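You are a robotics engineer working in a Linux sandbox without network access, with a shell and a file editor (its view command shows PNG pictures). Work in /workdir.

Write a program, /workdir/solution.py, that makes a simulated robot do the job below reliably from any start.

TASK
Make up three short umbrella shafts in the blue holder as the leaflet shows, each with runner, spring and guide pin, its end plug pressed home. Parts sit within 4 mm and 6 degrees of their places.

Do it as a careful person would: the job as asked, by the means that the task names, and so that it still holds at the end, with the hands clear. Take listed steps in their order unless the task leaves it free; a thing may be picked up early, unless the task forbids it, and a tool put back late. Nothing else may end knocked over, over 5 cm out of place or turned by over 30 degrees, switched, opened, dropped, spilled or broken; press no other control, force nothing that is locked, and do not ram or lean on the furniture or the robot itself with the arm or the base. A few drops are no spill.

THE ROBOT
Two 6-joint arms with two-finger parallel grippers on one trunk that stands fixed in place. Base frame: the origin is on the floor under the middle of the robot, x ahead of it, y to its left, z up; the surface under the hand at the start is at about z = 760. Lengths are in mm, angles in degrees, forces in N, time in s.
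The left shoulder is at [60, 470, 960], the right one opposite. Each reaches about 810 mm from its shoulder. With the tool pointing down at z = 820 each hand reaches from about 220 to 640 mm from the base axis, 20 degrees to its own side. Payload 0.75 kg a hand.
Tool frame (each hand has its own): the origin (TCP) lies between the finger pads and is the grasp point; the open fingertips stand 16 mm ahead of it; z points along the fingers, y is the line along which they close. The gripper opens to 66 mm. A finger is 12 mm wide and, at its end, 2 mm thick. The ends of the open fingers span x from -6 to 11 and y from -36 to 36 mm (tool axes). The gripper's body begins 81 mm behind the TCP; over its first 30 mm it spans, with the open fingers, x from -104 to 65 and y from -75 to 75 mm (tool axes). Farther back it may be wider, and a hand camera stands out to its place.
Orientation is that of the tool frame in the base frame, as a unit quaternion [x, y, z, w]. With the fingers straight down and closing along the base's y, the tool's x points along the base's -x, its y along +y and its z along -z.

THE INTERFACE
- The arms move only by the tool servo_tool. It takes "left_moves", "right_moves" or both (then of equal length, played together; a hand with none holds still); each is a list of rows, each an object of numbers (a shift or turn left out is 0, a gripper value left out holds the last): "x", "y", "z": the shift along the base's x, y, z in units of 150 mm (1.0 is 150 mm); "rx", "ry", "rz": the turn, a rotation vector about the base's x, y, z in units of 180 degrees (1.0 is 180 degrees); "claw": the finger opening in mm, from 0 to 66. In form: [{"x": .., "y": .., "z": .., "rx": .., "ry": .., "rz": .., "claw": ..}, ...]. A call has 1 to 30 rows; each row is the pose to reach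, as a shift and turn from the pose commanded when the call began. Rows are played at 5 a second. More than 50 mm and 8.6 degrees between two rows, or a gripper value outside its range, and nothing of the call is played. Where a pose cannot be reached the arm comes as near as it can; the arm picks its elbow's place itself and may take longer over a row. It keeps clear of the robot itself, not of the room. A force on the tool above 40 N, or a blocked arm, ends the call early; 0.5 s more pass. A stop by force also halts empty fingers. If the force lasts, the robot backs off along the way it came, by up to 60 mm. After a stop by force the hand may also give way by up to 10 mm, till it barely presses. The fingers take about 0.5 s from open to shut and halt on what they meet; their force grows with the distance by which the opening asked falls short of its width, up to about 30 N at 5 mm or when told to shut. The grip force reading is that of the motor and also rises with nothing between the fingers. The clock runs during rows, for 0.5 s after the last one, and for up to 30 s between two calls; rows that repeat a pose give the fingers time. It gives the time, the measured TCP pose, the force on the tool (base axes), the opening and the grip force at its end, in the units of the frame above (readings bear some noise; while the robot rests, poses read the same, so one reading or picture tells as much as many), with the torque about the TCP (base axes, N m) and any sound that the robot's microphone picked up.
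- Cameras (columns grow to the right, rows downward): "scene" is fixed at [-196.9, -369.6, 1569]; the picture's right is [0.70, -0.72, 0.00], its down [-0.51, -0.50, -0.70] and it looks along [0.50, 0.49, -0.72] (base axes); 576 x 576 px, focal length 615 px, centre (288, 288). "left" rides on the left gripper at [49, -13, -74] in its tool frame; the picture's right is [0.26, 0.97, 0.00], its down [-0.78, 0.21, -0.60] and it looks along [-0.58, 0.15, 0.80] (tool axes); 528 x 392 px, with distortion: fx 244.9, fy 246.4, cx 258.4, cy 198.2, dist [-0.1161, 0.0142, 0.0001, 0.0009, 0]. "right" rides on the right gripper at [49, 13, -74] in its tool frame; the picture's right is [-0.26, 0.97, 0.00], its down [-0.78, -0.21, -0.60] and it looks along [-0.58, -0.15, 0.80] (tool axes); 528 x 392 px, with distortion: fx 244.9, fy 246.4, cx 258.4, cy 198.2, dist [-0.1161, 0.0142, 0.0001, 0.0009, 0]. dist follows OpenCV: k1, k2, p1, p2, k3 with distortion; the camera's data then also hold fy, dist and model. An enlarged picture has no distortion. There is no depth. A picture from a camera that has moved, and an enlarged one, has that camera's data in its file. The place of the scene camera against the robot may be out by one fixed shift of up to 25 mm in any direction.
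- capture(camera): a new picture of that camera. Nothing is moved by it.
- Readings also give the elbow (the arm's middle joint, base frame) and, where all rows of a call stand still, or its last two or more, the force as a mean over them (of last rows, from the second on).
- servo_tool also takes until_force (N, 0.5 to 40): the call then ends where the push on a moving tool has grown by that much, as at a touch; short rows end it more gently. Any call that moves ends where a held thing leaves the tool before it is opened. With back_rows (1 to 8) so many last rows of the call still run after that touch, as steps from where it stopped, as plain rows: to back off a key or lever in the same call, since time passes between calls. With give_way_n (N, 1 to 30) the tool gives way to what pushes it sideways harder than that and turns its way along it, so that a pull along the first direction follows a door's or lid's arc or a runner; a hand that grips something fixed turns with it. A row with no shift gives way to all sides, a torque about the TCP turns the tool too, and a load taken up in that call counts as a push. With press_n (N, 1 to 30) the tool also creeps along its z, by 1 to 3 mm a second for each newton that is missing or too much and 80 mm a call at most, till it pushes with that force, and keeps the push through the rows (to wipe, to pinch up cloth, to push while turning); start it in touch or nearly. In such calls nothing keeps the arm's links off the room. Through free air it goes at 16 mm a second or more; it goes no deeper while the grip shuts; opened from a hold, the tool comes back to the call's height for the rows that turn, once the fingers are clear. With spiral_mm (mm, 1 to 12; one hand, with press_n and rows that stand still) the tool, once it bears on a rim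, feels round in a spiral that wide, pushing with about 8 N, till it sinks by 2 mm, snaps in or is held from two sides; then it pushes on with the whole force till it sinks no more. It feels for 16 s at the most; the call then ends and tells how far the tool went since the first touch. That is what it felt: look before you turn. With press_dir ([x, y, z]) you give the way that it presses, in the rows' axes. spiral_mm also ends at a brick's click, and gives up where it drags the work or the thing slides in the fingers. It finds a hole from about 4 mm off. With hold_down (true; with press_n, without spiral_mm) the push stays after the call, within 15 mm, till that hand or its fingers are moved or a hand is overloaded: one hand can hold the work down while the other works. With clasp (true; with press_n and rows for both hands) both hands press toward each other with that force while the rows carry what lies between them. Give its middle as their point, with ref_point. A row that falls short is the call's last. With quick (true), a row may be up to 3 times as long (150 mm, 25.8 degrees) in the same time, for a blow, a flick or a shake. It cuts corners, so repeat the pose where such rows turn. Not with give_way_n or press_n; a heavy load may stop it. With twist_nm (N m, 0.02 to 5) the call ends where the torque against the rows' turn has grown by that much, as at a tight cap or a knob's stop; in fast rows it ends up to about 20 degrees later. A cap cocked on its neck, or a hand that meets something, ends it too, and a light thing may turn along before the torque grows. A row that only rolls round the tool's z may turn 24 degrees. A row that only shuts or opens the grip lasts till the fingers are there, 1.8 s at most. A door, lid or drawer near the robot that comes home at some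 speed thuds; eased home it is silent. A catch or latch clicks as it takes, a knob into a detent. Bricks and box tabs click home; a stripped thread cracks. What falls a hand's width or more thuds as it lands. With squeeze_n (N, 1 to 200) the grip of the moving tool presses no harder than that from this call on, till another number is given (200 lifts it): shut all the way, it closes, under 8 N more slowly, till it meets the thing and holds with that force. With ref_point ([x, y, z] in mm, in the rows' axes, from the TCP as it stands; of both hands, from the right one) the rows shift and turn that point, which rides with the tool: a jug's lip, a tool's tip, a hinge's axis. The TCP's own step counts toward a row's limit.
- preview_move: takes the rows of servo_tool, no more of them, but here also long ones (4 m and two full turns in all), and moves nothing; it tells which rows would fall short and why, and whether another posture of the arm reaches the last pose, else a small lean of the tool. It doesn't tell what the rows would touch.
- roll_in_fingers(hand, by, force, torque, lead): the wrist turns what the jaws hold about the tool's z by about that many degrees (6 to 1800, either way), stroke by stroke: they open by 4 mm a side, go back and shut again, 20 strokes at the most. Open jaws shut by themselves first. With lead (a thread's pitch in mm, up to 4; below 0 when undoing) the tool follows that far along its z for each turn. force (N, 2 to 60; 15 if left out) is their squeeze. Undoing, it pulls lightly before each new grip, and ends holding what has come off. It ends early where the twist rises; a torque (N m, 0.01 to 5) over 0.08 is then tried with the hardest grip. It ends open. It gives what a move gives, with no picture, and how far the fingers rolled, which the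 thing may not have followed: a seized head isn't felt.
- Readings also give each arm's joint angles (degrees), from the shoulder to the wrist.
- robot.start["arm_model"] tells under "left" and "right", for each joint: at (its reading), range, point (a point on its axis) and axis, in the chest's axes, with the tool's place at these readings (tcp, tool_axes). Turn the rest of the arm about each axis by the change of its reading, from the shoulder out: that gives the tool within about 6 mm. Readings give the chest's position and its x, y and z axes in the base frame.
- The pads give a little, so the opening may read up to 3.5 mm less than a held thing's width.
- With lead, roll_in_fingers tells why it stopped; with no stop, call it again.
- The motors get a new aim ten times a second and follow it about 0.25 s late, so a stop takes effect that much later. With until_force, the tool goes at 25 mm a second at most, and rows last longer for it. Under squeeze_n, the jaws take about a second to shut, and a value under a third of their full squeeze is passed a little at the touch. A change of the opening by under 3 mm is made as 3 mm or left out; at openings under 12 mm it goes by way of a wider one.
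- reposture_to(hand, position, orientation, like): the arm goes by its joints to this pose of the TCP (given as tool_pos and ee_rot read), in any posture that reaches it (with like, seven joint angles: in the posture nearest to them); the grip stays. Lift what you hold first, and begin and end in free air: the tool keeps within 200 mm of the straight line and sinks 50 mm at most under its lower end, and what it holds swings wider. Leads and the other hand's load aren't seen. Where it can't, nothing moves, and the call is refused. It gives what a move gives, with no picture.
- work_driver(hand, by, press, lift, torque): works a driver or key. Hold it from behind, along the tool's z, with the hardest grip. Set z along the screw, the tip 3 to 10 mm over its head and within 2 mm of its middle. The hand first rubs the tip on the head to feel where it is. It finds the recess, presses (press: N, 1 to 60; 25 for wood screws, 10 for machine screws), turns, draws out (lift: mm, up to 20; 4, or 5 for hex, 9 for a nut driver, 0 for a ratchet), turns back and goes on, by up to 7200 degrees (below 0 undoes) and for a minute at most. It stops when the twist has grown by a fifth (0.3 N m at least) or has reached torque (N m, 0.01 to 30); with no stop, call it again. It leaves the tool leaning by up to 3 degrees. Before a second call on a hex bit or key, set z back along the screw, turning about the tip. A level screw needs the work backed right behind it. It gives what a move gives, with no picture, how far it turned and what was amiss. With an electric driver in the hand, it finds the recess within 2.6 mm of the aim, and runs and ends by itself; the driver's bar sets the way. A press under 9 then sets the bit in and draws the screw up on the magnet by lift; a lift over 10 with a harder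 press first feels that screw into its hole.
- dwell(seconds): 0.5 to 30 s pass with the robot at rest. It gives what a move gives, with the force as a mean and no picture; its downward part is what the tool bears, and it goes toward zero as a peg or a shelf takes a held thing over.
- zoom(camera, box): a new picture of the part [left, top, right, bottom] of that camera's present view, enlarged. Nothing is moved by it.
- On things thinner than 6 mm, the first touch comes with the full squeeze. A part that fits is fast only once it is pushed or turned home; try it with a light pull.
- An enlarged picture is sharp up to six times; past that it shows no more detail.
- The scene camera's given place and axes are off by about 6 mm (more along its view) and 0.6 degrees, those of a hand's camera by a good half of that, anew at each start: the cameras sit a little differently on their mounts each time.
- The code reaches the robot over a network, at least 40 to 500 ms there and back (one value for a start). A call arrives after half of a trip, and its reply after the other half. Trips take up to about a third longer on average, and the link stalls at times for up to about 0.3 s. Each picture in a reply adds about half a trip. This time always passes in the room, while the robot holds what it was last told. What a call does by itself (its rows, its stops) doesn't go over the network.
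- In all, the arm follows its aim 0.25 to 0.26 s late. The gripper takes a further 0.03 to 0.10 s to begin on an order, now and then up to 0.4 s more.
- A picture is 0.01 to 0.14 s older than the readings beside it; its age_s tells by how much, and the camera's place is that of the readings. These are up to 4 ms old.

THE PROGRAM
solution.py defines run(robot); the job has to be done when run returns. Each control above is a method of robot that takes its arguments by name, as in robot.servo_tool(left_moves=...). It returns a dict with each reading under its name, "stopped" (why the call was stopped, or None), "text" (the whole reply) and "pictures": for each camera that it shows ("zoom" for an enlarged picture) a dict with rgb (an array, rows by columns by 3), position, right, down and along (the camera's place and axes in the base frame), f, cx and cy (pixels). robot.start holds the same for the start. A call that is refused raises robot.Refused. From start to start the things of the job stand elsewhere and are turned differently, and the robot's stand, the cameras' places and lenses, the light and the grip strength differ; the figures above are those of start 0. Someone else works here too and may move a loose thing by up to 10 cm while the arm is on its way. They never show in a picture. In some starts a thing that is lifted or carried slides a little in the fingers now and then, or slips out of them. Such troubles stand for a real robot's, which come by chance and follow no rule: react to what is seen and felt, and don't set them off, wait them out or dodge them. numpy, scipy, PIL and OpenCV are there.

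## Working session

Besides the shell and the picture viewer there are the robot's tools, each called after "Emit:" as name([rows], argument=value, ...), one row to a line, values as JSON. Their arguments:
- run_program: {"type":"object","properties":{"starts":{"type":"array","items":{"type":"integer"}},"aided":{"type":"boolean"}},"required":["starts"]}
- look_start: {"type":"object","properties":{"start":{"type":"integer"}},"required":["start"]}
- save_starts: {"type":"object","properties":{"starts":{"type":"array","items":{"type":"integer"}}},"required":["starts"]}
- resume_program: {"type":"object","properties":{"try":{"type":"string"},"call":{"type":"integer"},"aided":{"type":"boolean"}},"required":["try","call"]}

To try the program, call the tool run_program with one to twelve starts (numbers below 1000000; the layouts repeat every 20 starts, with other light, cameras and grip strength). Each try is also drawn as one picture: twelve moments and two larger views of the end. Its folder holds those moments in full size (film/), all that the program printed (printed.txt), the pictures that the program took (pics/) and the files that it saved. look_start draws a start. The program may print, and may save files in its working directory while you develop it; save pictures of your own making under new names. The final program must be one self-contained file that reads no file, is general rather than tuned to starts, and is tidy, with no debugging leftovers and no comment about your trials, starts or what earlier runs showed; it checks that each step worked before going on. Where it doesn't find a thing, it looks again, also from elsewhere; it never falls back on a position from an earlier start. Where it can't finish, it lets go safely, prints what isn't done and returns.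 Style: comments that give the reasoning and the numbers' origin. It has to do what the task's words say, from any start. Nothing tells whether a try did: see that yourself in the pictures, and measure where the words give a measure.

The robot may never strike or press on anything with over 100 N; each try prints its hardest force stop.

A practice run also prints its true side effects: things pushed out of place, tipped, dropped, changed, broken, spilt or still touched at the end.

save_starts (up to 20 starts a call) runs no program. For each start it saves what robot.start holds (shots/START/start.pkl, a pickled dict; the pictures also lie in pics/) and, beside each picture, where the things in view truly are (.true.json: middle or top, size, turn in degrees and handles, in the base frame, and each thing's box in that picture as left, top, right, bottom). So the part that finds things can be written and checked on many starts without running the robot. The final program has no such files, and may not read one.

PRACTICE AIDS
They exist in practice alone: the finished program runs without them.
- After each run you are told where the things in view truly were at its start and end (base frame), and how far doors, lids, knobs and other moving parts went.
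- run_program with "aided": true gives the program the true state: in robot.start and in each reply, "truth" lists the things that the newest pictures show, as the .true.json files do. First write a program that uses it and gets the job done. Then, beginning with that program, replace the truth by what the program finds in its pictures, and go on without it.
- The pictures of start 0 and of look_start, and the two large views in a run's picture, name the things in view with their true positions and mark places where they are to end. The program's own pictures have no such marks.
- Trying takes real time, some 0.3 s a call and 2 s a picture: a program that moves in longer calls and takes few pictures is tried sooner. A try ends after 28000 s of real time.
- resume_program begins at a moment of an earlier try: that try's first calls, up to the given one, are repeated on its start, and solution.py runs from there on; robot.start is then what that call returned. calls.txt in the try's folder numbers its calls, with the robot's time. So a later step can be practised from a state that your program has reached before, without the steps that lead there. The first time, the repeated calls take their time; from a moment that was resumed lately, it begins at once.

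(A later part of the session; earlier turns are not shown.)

View /workdir/runs/032_start117/film.png

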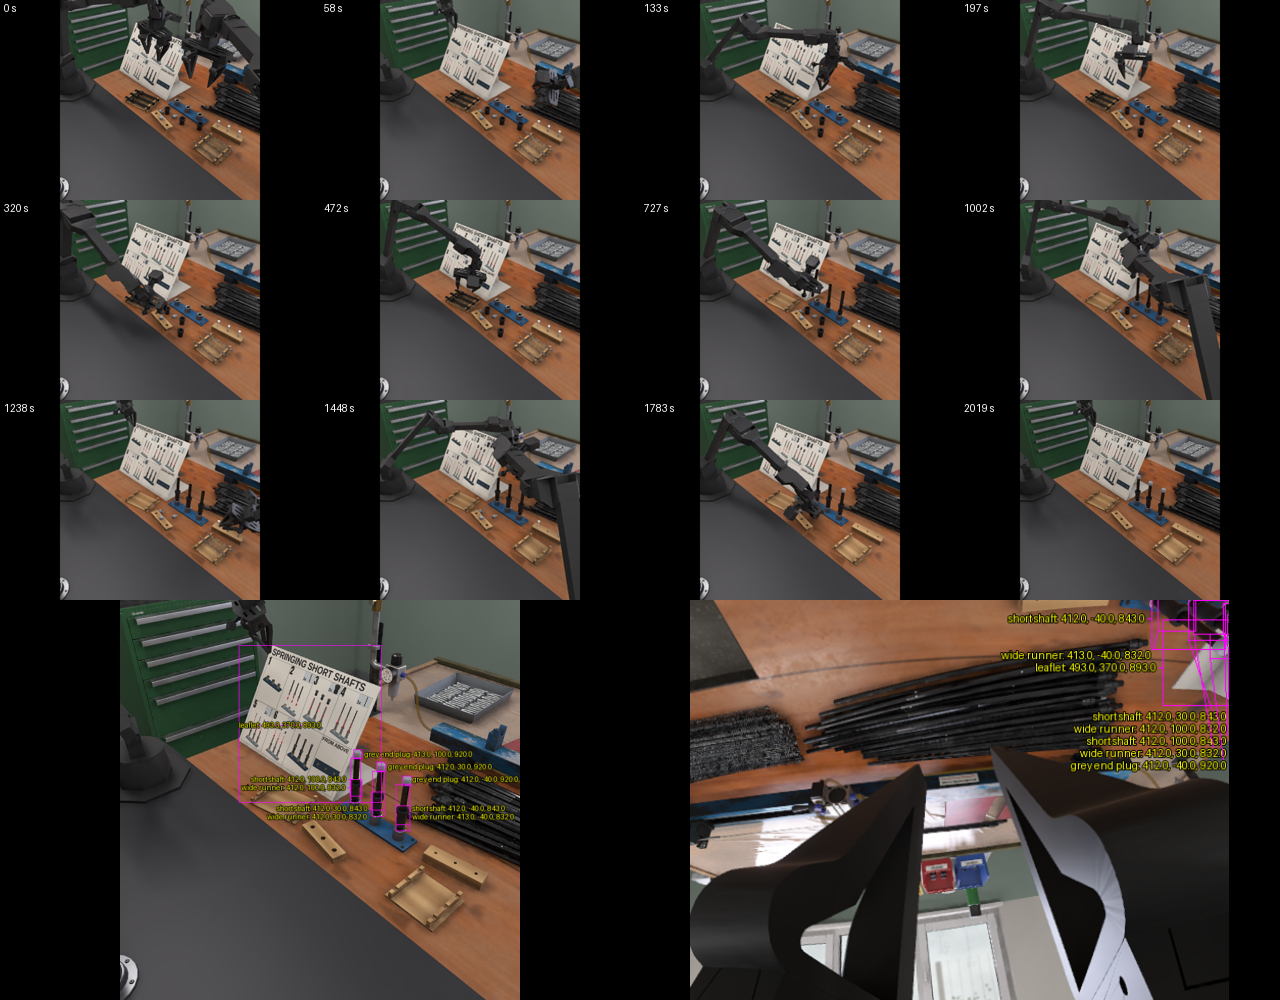

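Emit:
run_program(starts=[122,123,124,125,126,127,128,129])

```text
start 122: the program ran to its end; ended at 1804 s after 709 calls; force stops 0; side effects: none; picture: runs/033_start122/film.png
truly, at the start (base frame, mm): short shaft middle [357.0, 220.0, 780.0], turned 1.0 degrees; wide runner middle [425.0, 31.0, 776.0], turned -107.0 degrees; short spring middle [370.0, -222.0, 780.0], turned -12.0 degrees; white guide pin middle [511.0, -190.0, 790.0], turned -85.0 degrees; short shaft middle [394.0, 221.0, 780.0], turned 1.0 degrees; wide runner middle [455.0, -57.0, 776.0], turned 64.0 degrees; short spring middle [407.0, -230.0, 780.0], turned -12.0 degrees; white guide pin middle [514.0, -234.0, 790.0], turned -85.0 degrees; short shaft middle [431.0, 221.0, 780.0], turned 1.0 degrees; wide runner middle [371.0, -126.0, 776.0], turned 81.0 degrees; short spring middle [443.0, -237.0, 780.0], turned -12.0 degrees; white guide pin middle [518.0, -279.0, 790.0], turned -85.0 degrees; grey end plug middle [404.0, 83.0, 769.0], turned 176.0 degrees; grey end plug middle [372.0, -20.0, 778.0], turned -90.0 degrees; grey end plug middle [418.0, -128.0, 769.0], turned -164.0 degrees; wooden spring rest middle [407.0, -230.0, 771.0], turned -102.0 degrees
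truly, at the end (base frame, mm): short shaft middle [512.0, -90.0, 843.0], turned -47.0 degrees; wide runner middle [512.0, 51.0, 832.0], turned -117.0 degrees; short spring middle [512.0, -21.0, 836.0], turned -33.0 degrees; short shaft middle [512.0, -20.0, 843.0], turned 19.0 degrees; wide runner middle [512.0, -21.0, 832.0], turned 91.0 degrees; short spring middle [513.0, -91.0, 836.0], turned -54.0 degrees; short shaft middle [512.0, 50.0, 843.0], turned 34.0 degrees; wide runner middle [512.0, -92.0, 832.0], turned -92.0 degrees; short spring middle [511.0, 50.0, 836.0], turned 84.0 degrees; grey end plug middle [512.0, -91.0, 920.0], turned 166.0 degrees; grey end plug middle [512.0, -20.0, 920.0], turned -87.0 degrees; grey end plug middle [512.0, 50.0, 920.0], turned -175.0 degrees; leaflet middle [590.0, 322.0, 893.0], turned -94.0 degrees; wooden spring rest middle [404.0, -229.0, 771.0], turned -102.0 degrees; wooden shaft rest middle [394.0, 221.0, 771.0], turned -89.0 degrees; wooden guide block middle [516.0, -234.0, 772.0], turned -86.0 degrees
Trying again: the runner is not where it was last seen.
All three shafts are made up.

start 123: the program ran to its end; ended at 1804 s after 696 calls; force stops 0; side effects: none; picture: runs/033_start123/film.png
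truly, at the start (base frame, mm): short shaft middle [266.0, 181.0, 780.0], turned 3.0 degrees; wide runner middle [345.0, 45.0, 776.0], turned -98.0 degrees; short spring middle [286.0, -328.0, 780.0], turned 8.0 degrees; white guide pin middle [444.0, -262.0, 790.0], turned -95.0 degrees; short shaft middle [303.0, 183.0, 780.0], turned 3.0 degrees; wide runner middle [349.0, -69.0, 776.0], turned -100.0 degrees; short spring middle [322.0, -323.0, 780.0], turned 8.0 degrees; white guide pin middle [439.0, -306.0, 790.0], turned -95.0 degrees; short shaft middle [340.0, 185.0, 780.0], turned 3.0 degrees; wide runner middle [402.0, -211.0, 776.0], turned -90.0 degrees; short spring middle [359.0, -318.0, 780.0], turned 8.0 degrees; white guide pin middle [435.0, -351.0, 790.0], turned -95.0 degrees; grey end plug middle [258.0, 37.0, 769.0], turned 146.0 degrees; grey end plug middle [269.0, -67.0, 778.0], turned -80.0 degrees; grey end plug middle [334.0, -167.0, 769.0], turned 167.0 degrees; wooden shaft rest middle [303.0, 183.0, 771.0], turned -87.0 degrees
truly, at the end (base frame, mm): short shaft middle [412.0, -140.0, 843.0], turned -14.0 degrees; wide runner middle [412.0, -71.0, 832.0], turned -103.0 degrees; white guide pin middle [412.0, 1.0, 881.0], turned 74.0 degrees; short shaft middle [412.0, -70.0, 843.0], turned 17.0 degrees; wide runner middle [412.0, 1.0, 832.0], turned -96.0 degrees; white guide pin middle [411.0, -70.0, 881.0], turned 55.0 degrees; short shaft middle [412.0, 0.0, 843.0], turned 21.0 degrees; wide runner middle [412.0, -141.0, 832.0], turned -110.0 degrees; short spring middle [411.0, -70.0, 836.0], turned 97.0 degrees; grey end plug middle [412.0, -140.0, 920.0], turned 121.0 degrees; grey end plug middle [412.0, 0.0, 920.0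], turned 140.0 degrees; grey end plug middle [412.0, -70.0, 920.0], turned 148.0 degrees; leaflet middle [493.0, 285.0, 893.0], turned -90.0 degrees; wooden guide block middle [438.0, -307.0, 772.0], turned -96.0 degrees; wooden spring rest middle [323.0, -323.0, 771.0], turned -82.0 degrees; umbrella shaft middle [561.0, -400.0, 778.0], turned -78.0 degrees
All three shafts are made up.

start 124: the program ran to its end; ended at 1754 s after 711 calls; force stops 0; side effects: none; picture: runs/033_start124/film.png
truly, at the start (base frame, mm): short shaft middle [322.0, 335.0, 780.0], turned -1.0 degrees; wide runner middle [317.0, 199.0, 776.0], turned 86.0 degrees; short spring middle [327.0, -117.0, 780.0], turned -5.0 degrees; white guide pin middle [459.0, -65.0, 790.0], turned -82.0 degrees; short shaft middle [359.0, 335.0, 780.0], turned -1.0 degrees; wide runner middle [393.0, 127.0, 776.0], turned -104.0 degrees; short spring middle [364.0, -120.0, 780.0], turned -5.0 degrees; white guide pin middle [465.0, -109.0, 790.0], turned -82.0 degrees; short shaft middle [396.0, 334.0, 780.0], turned -1.0 degrees; wide runner middle [406.0, 7.0, 776.0], turned 59.0 degrees; short spring middle [401.0, -123.0, 780.0], turned -5.0 degrees; white guide pin middle [472.0, -154.0, 790.0], turned -82.0 degrees; grey end plug middle [396.0, 217.0, 769.0], turned -46.0 degrees; grey end plug middle [337.0, 88.0, 778.0], turned -86.0 degrees; grey end plug middle [318.0, -22.0, 769.0], turned -130.0 degrees; wooden spring rest middle [364.0, -120.0, 771.0], turned -95.0 degrees
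truly, at the end (base frame, mm): short shaft middle [462.0, 10.0, 843.0], turned 26.0 degrees; wide runner middle [462.0, 150.0, 832.0], turned -15.0 degrees; short spring middle [461.0, 80.0, 836.0], turned -12.0 degrees; white guide pin middle [462.0, 80.0, 881.0], turned -19.0 degrees; short shaft middle [462.0, 80.0, 843.0], turned 33.0 degrees; wide runner middle [462.0, 80.0, 832.0], turned -126.0 degrees; short spring middle [462.0, 10.0, 836.0], turned 19.0 degrees; white guide pin middle [462.0, 149.0, 881.0], turned -44.0 degrees; short shaft middle [462.0, 150.0, 843.0], turned 30.0 degrees; wide runner middle [462.0, 10.0, 832.0], turned 67.0 degrees; short spring middle [462.0, 149.0, 836.0], turned -44.0 degrees; white guide pin middle [462.0, 10.0, 881.0], turned -67.0 degrees; grey end plug middle [462.0, 80.0, 920.0], turned -128.0 degrees; grey end plug middle [462.0, 150.0, 920.0], turned 58.0 degrees; grey end plug middle [462.0, 10.0, 920.0], turned 171.0 degrees; leaflet middle [537.0, 430.0, 893.0], turned -93.0 degrees
Trying again: the end plug is not where it was last seen.
All three shafts are made up.

start 125: the program ran to its end; ended at 2022 s after 823 calls; force stops 0; side effects: none; picture: runs/033_start125/film.png
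truly, at the start (base frame, mm): short shaft middle [263.0, 260.0, 780.0], turned -2.0 degrees; wide runner middle [336.0, 83.0, 776.0], turned -52.0 degrees; short spring middle [280.0, -177.0, 780.0], turned 5.0 degrees; white guide pin middle [437.0, -110.0, 790.0], turned -90.0 degrees; short shaft middle [300.0, 259.0, 780.0], turned -2.0 degrees; wide runner middle [321.0, -4.0, 776.0], turned -107.0 degrees; short spring middle [316.0, -174.0, 780.0], turned 5.0 degrees; white guide pin middle [437.0, -155.0, 790.0], turned -90.0 degrees; short shaft middle [337.0, 257.0, 780.0], turned -2.0 degrees; wide runner middle [310.0, -57.0, 776.0], turned -30.0 degrees; short spring middle [353.0, -171.0, 780.0], turned 5.0 degrees; white guide pin middle [437.0, -200.0, 790.0], turned -90.0 degrees; grey end plug middle [258.0, 140.0, 778.0], turned -81.0 degrees; grey end plug middle [265.0, 95.0, 778.0], turned -81.0 degrees; grey end plug middle [240.0, -42.0, 769.0], turned 173.0 degrees; wooden shaft rest middle [300.0, 259.0, 771.0], turned -92.0 degrees
truly, at the end (base frame, mm): short shaft middle [412.0, 100.0, 843.0], turned 31.0 degrees; wide runner middle [412.0, -40.0, 832.0], turned 69.0 degrees; white guide pin middle [412.0, 101.0, 881.0], turned 172.0 degrees; short shaft middle [412.0, 30.0, 843.0], turned 22.0 degrees; wide runner middle [411.0, 29.0, 832.0], turned -102.0 degrees; white guide pin middle [412.0, 30.0, 881.0], turned 116.0 degrees; short shaft middle [412.0, -40.0, 843.0], turned 18.0 degrees; wide runner middle [413.0, 101.0, 832.0], turned -19.0 degrees; grey end plug middle [412.0, -40.0, 920.0], turned 45.0 degrees; grey end plug middle [412.0, 100.0, 920.0], turned 71.0 degrees; grey end plug middle [412.0, 30.0, 920.0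], turned 159.0 degrees; leaflet middle [494.0, 369.0, 893.0], turned -92.0 degrees; wooden shaft rest middle [300.0, 259.0, 771.0], turned -92.0 degrees; umbrella shaft middle [561.0, -300.0, 778.0], turned -78.0 degrees; umbrella shaft middle [579.0, -312.0, 779.0], turned -80.0 degrees; umbrella shaft middle [597.0, -300.0, 787.0], turned -81.0 degrees
All three shafts are made up.

start 126: the program ran to its end; ended at 2045 s after 774 calls; force stops 0; side effects: none; picture: runs/033_start126/film.png
truly, at the start (base frame, mm): short shaft middle [256.0, 258.0, 780.0], turned -1.0 degrees; wide runner middle [470.0, 70.0, 776.0], turned 121.0 degrees; short spring middle [284.0, -233.0, 780.0], turned 17.0 degrees; white guide pin middle [437.0, -151.0, 790.0], turned -93.0 degrees; short shaft middle [293.0, 257.0, 780.0], turned -1.0 degrees; wide runner middle [351.0, 52.0, 776.0], turned -83.0 degrees; short spring middle [319.0, -221.0, 780.0], turned 17.0 degrees; white guide pin middle [435.0, -196.0, 790.0], turned -93.0 degrees; short shaft middle [330.0, 256.0, 780.0], turned -1.0 degrees; wide runner middle [395.0, -86.0, 776.0], turned 162.0 degrees; short spring middle [355.0, -210.0, 780.0], turned 17.0 degrees; white guide pin middle [433.0, -241.0, 790.0], turned -93.0 degrees; grey end plug middle [321.0, 149.0, 769.0], turned -180.0 degrees; grey end plug middle [276.0, 46.0, 778.0], turned -91.0 degrees; grey end plug middle [335.0, -16.0, 769.0], turned 71.0 degrees; wooden spring rest middle [319.0, -221.0, 771.0], turned -73.0 degrees
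truly, at the end (base frame, mm): short shaft middle [412.0, 100.0, 843.0], turned 30.0 degrees; wide runner middle [411.0, 29.0, 832.0], turned 63.0 degrees; short spring middle [412.0, 101.0, 836.0], turned -5.0 degrees; white guide pin middle [412.0, 101.0, 881.0], turned 152.0 degrees; short shaft middle [412.0, 30.0, 843.0], turned 25.0 degrees; wide runner middle [413.0, -40.0, 832.0], turned 47.0 degrees; short spring middle [413.0, -40.0, 836.0], turned -16.0 degrees; white guide pin middle [413.0, -40.0, 881.0], turned 76.0 degrees; short shaft middle [412.0, -40.0, 843.0], turned 22.0 degrees; wide runner middle [412.0, 100.0, 832.0], turned -173.0 degrees; short spring middle [413.0, 30.0, 836.0], turned -20.0 degrees; white guide pin middle [412.0, 30.0, 881.0], turned 109.0 degrees; grey end plug middle [412.0, 29.0, 920.0], turned 165.0 degrees; grey end plug middle [412.0, -40.0, 920.0], turned 108.0 degrees; grey end plug middle [412.0, 100.0, 920.0], turned 175.0 degrees; leaflet middle [480.0, 380.0, 893.0], turned -88.0 degrees
All three shafts are made up.

start 127: the program ran to its end; ended at 2091 s after 823 calls; force stops 0; side effects: none; picture: runs/033_start127/film.png
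truly, at the start (base frame, mm): short shaft middle [281.0, 279.0, 780.0], turned -8.0 degrees; wide runner middle [478.0, 113.0, 776.0], turned 105.0 degrees; short spring middle [261.0, -191.0, 780.0], turned 8.0 degrees; white guide pin middle [432.0, -124.0, 790.0], turned -88.0 degrees; short shaft middle [317.0, 274.0, 780.0], turned -8.0 degrees; wide runner middle [333.0, -15.0, 776.0], turned -92.0 degrees; short spring middle [298.0, -186.0, 780.0], turned 8.0 degrees; white guide pin middle [433.0, -169.0, 790.0], turned -88.0 degrees; short shaft middle [354.0, 268.0, 780.0], turned -8.0 degrees; wide runner middle [266.0, -50.0, 776.0], turned 169.0 degrees; short spring middle [335.0, -180.0, 780.0], turned 8.0 degrees; white guide pin middle [435.0, -214.0, 790.0], turned -88.0 degrees; grey end plug middle [355.0, 71.0, 769.0], turned -152.0 degrees; grey end plug middle [269.0, 65.0, 778.0], turned -97.0 degrees; grey end plug middle [329.0, -86.0, 769.0], turned 64.0 degrees; wooden spring rest middle [298.0, -186.0, 771.0], turned -82.0 degrees
truly, at the end (base frame, mm): short shaft middle [412.0, -40.0, 843.0], turned 24.0 degrees; wide runner middle [412.0, 100.0, 832.0], turned 53.0 degrees; short spring middle [411.0, 100.0, 836.0], turned 90.0 degrees; white guide pin middle [411.0, 100.0, 881.0], turned -169.0 degrees; short shaft middle [412.0, 30.0, 843.0], turned 24.0 degrees; wide runner middle [412.0, 29.0, 832.0], turned -88.0 degrees; short spring middle [413.0, -40.0, 836.0], turned -45.0 degrees; white guide pin middle [412.0, 30.0, 881.0], turned 169.0 degrees; short shaft middle [412.0, 100.0, 843.0], turned 35.0 degrees; wide runner middle [412.0, -39.0, 832.0], turned -66.0 degrees; short spring middle [411.0, 30.0, 836.0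], turned -10.0 degrees; white guide pin middle [412.0, -40.0, 881.0], turned 78.0 degrees; grey end plug middle [412.0, -40.0, 920.0], turned -173.0 degrees; grey end plug middle [412.0, 30.0, 920.0], turned -85.0 degrees; grey end plug middle [412.0, 100.0, 920.0], turned 164.0 degrees; leaflet middle [492.0, 370.0, 893.0], turned -91.0 degrees
All three shafts are made up.

start 128: the program ran to its end; ended at 1918 s after 797 calls; force stops 0; side effects: none; picture: runs/033_start128/film.png
truly, at the start (base frame, mm): short shaft middle [269.0, 296.0, 780.0], turned -1.0 degrees; wide runner middle [342.0, 80.0, 776.0], turned -179.0 degrees; short spring middle [253.0, -203.0, 780.0], turned 1.0 degrees; white guide pin middle [426.0, -143.0, 790.0], turned -102.0 degrees; short shaft middle [306.0, 296.0, 780.0], turned -1.0 degrees; wide runner middle [336.0, 33.0, 776.0], turned -91.0 degrees; short spring middle [290.0, -202.0, 780.0], turned 1.0 degrees; white guide pin middle [417.0, -187.0, 790.0], turned -102.0 degrees; short shaft middle [343.0, 295.0, 780.0], turned -1.0 degrees; wide runner middle [333.0, -23.0, 776.0], turned 119.0 degrees; short spring middle [327.0, -201.0, 780.0], turned 1.0 degrees; white guide pin middle [408.0, -231.0, 790.0], turned -102.0 degrees; grey end plug middle [350.0, 185.0, 769.0], turned 15.0 degrees; grey end plug middle [261.0, 66.0, 778.0], turned -93.0 degrees; grey end plug middle [340.0, -81.0, 769.0], turned 178.0 degrees; wooden guide block middle [418.0, -187.0, 772.0], turned -102.0 degrees
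truly, at the end (base frame, mm): short shaft middle [412.0, 30.0, 843.0], turned 27.0 degrees; wide runner middle [412.0, 99.0, 832.0], turned 168.0 degrees; white guide pin middle [412.0, 99.0, 881.0], turned 150.0 degrees; short shaft middle [412.0, -40.0, 843.0], turned 20.0 degrees; wide runner middle [412.0, 29.0, 832.0], turned -62.0 degrees; short spring middle [412.0, -39.0, 836.0], turned -68.0 degrees; white guide pin middle [412.0, 29.0, 881.0], turned 104.0 degrees; short shaft middle [412.0, 99.0, 843.0], turned 33.0 degrees; wide runner middle [412.0, -40.0, 832.0], turned -105.0 degrees; short spring middle [412.0, 29.0, 836.0], turned -20.0 degrees; grey end plug middle [412.0, 99.0, 920.0], turned 174.0 degrees; grey end plug middle [412.0, 29.0, 920.0], turned 39.0 degrees; grey end plug middle [412.0, -40.0, 920.0], turned 167.0 degrees; leaflet middle [493.0, 370.0, 893.0], turned -90.0 degrees; wooden shaft rest middle [305.0, 296.0, 771.0], turned -91.0 degrees; umbrella shaft middle [561.0, -300.0, 778.0], turned -78.0 degrees
All three shafts are made up.

start 129: the program ran to its end; ended at 1568 s after 708 calls; force stops 0; side effects: none; picture: runs/033_start129/film.png
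truly, at the start (base frame, mm): short shaft middle [332.0, 278.0, 780.0], turned 1.0 degrees; wide runner middle [389.0, 59.0, 776.0], turned 29.0 degrees; short spring middle [327.0, -205.0, 780.0], turned 20.0 degrees; white guide pin middle [469.0, -167.0, 790.0], turned -93.0 degrees; short shaft middle [369.0, 278.0, 780.0], turned 1.0 degrees; wide runner middle [404.0, 135.0, 776.0], turned -172.0 degrees; short spring middle [362.0, -193.0, 780.0], turned 20.0 degrees; white guide pin middle [467.0, -212.0, 790.0], turned -93.0 degrees; short shaft middle [406.0, 279.0, 780.0], turned 1.0 degrees; wide runner middle [383.0, -26.0, 776.0], turned 118.0 degrees; short spring middle [397.0, -180.0, 780.0], turned 20.0 degrees; white guide pin middle [464.0, -257.0, 790.0], turned -93.0 degrees; grey end plug middle [315.0, 137.0, 769.0], turned -165.0 degrees; grey end plug middle [322.0, 30.0, 778.0], turned -90.0 degrees; grey end plug middle [294.0, -68.0, 769.0], turned -145.0 degrees; wooden plug block middle [322.0, 30.0, 768.0], turned -90.0 degrees
truly, at the end (base frame, mm): short shaft middle [462.0, -40.0, 843.0], turned 13.0 degrees; wide runner middle [462.0, 99.0, 832.0], turned 15.0 degrees; short spring middle [461.0, -41.0, 836.0], turned 20.0 degrees; short shaft middle [462.0, 30.0, 843.0], turned 28.0 degrees; wide runner middle [462.0, 30.0, 832.0], turned 129.0 degrees; short spring middle [462.0, 29.0, 836.0], turned 21.0 degrees; white guide pin middle [462.0, 29.0, 881.0], turned 107.0 degrees; short shaft middle [462.0, 100.0, 843.0], turned 26.0 degrees; wide runner middle [462.0, -40.0, 832.0], turned 121.0 degrees; short spring middle [463.0, 100.0, 836.0], turned 25.0 degrees; white guide pin middle [461.0, -41.0, 881.0],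 turned 83.0 degrees; grey end plug middle [462.0, -40.0, 920.0], turned 175.0 degrees; grey end plug middle [462.0, 30.0, 920.0], turned -88.0 degrees; grey end plug middle [462.0, 100.0, 920.0], turned 165.0 degrees; leaflet middle [543.0, 385.0, 893.0], turned -90.0 degrees; wooden shaft rest middle [370.0, 279.0, 771.0], turned -89.0 degrees
All three shafts are made up.
```

```bash
cd /workdir && md5sum solution.py dev/final_032.py && ls runs | tail -22 && for d in runs/032_* runs/033_*; do echo "== $d"; cat $d/printed.txt | tail -8; done
```

```text
85ebe6c78de639220edcd64bf1fc5928  solution.py
85ebe6c78de639220edcd64bf1fc5928  dev/final_032.py
031_start95
031_start96
032_start110
032_start111
032_start112
032_start113
032_start114
032_start115
032_start116
032_start117
032_start118
032_start119
032_start120
032_start121
033_start122
033_start123
033_start124
033_start125
033_start126
033_start127
033_start128
033_start129
== runs/032_start110
Trying again: the end plug is no longer where it was.
Trying again: the end plug is not where it was last seen.
All three shafts are made up.
== runs/032_start111
All three shafts are made up.
== runs/032_start112
Trying again: the runner is not where it was last seen.
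All three shafts are made up.
== runs/032_start113
All three shafts are made up.
== runs/032_start114
All three shafts are made up.
== runs/032_start115
All three shafts are made up.
== runs/032_start116
All three shafts are made up.
== runs/032_start117
Trying again: no good hold of the end plug was found.
Trying again: the shaft slipped out of the fingers.
All three shafts are made up.
== runs/032_start118
Trying again: the end plug is no longer where it was.
Trying again: the end plug is not where it was last seen.
All three shafts are made up.
== runs/032_start119
All three shafts are made up.
== runs/032_start120
Trying again: the runner is not where it was last seen.
All three shafts are made up.
== runs/032_start121
All three shafts are made up.
== runs/033_start122
Trying again: the runner is not where it was last seen.
All three shafts are made up.
== runs/033_start123
All three shafts are made up.
== runs/033_start124
Trying again: the end plug is not where it was last seen.
All three shafts are made up.
== runs/033_start125
All three shafts are made up.
== runs/033_start126
All three shafts are made up.
== runs/033_start127
All three shafts are made up.
== runs/033_start128
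All three shafts are made up.
== runs/033_start129
All three shafts are made up.
```

View /workdir/runs/033_start122/film.png

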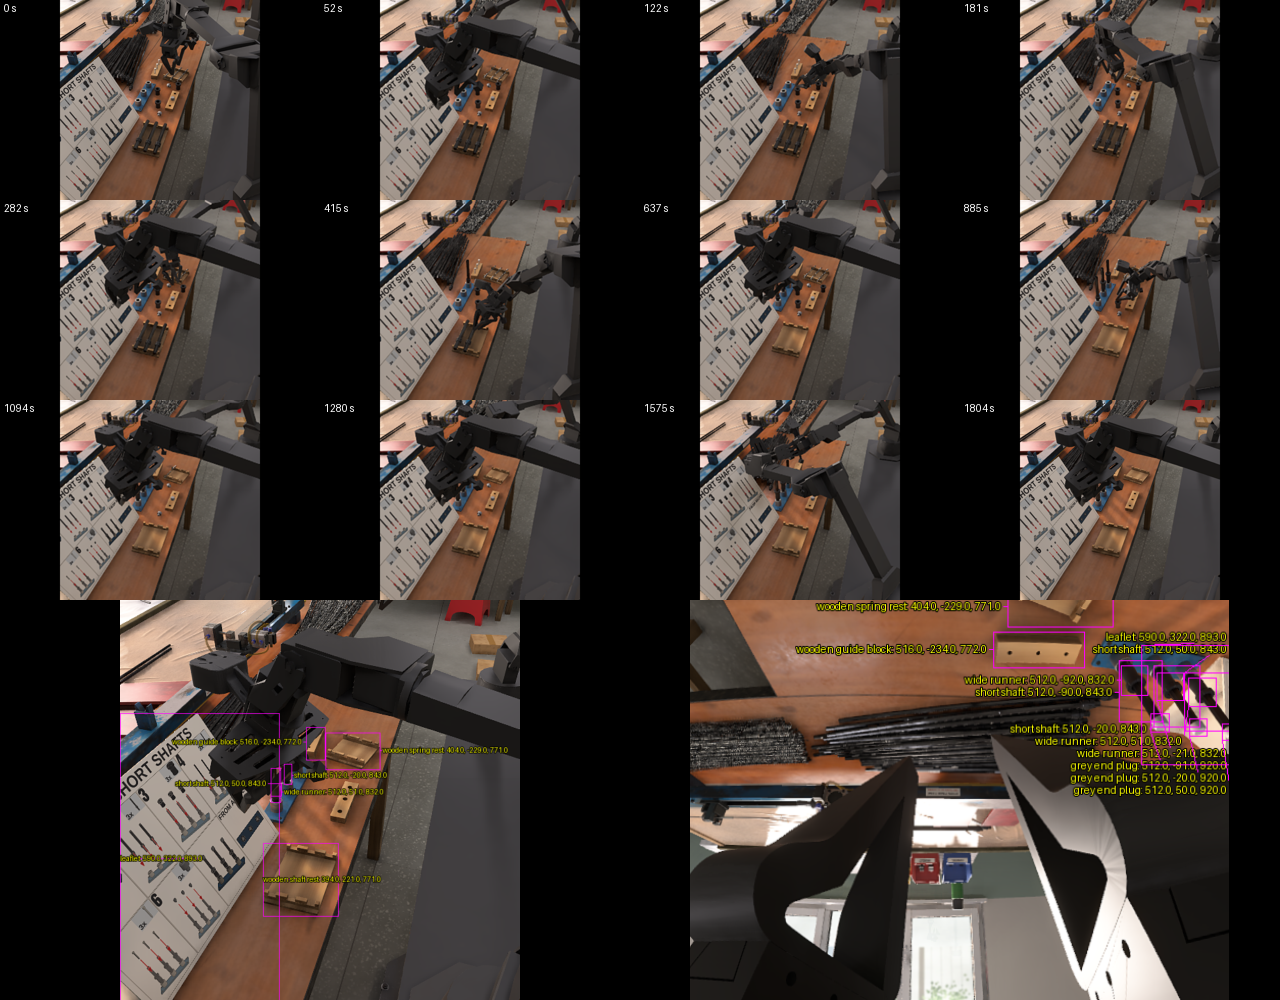

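View /workdir/runs/033_start125/film.png

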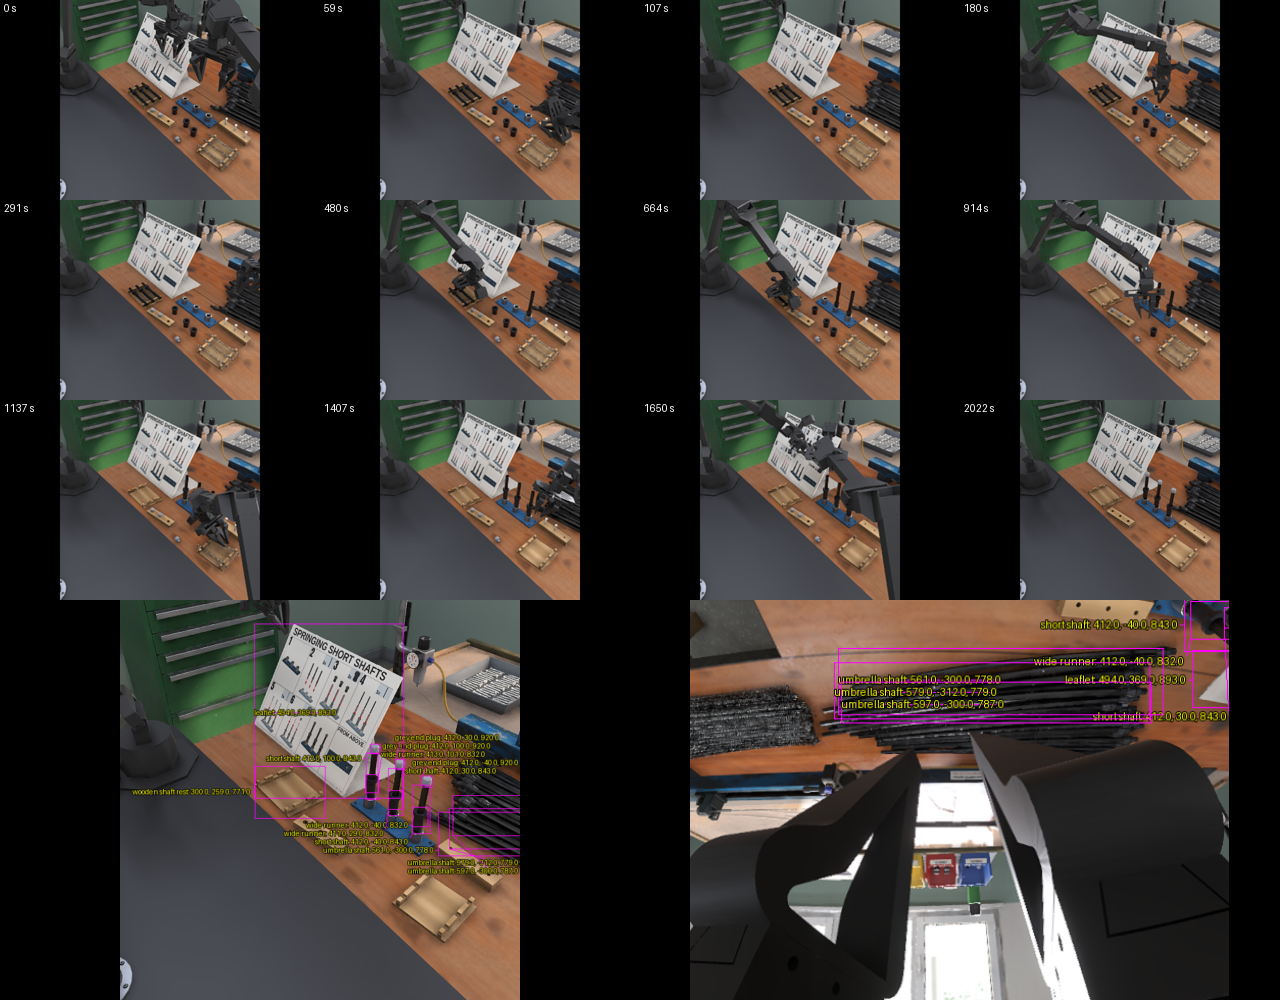

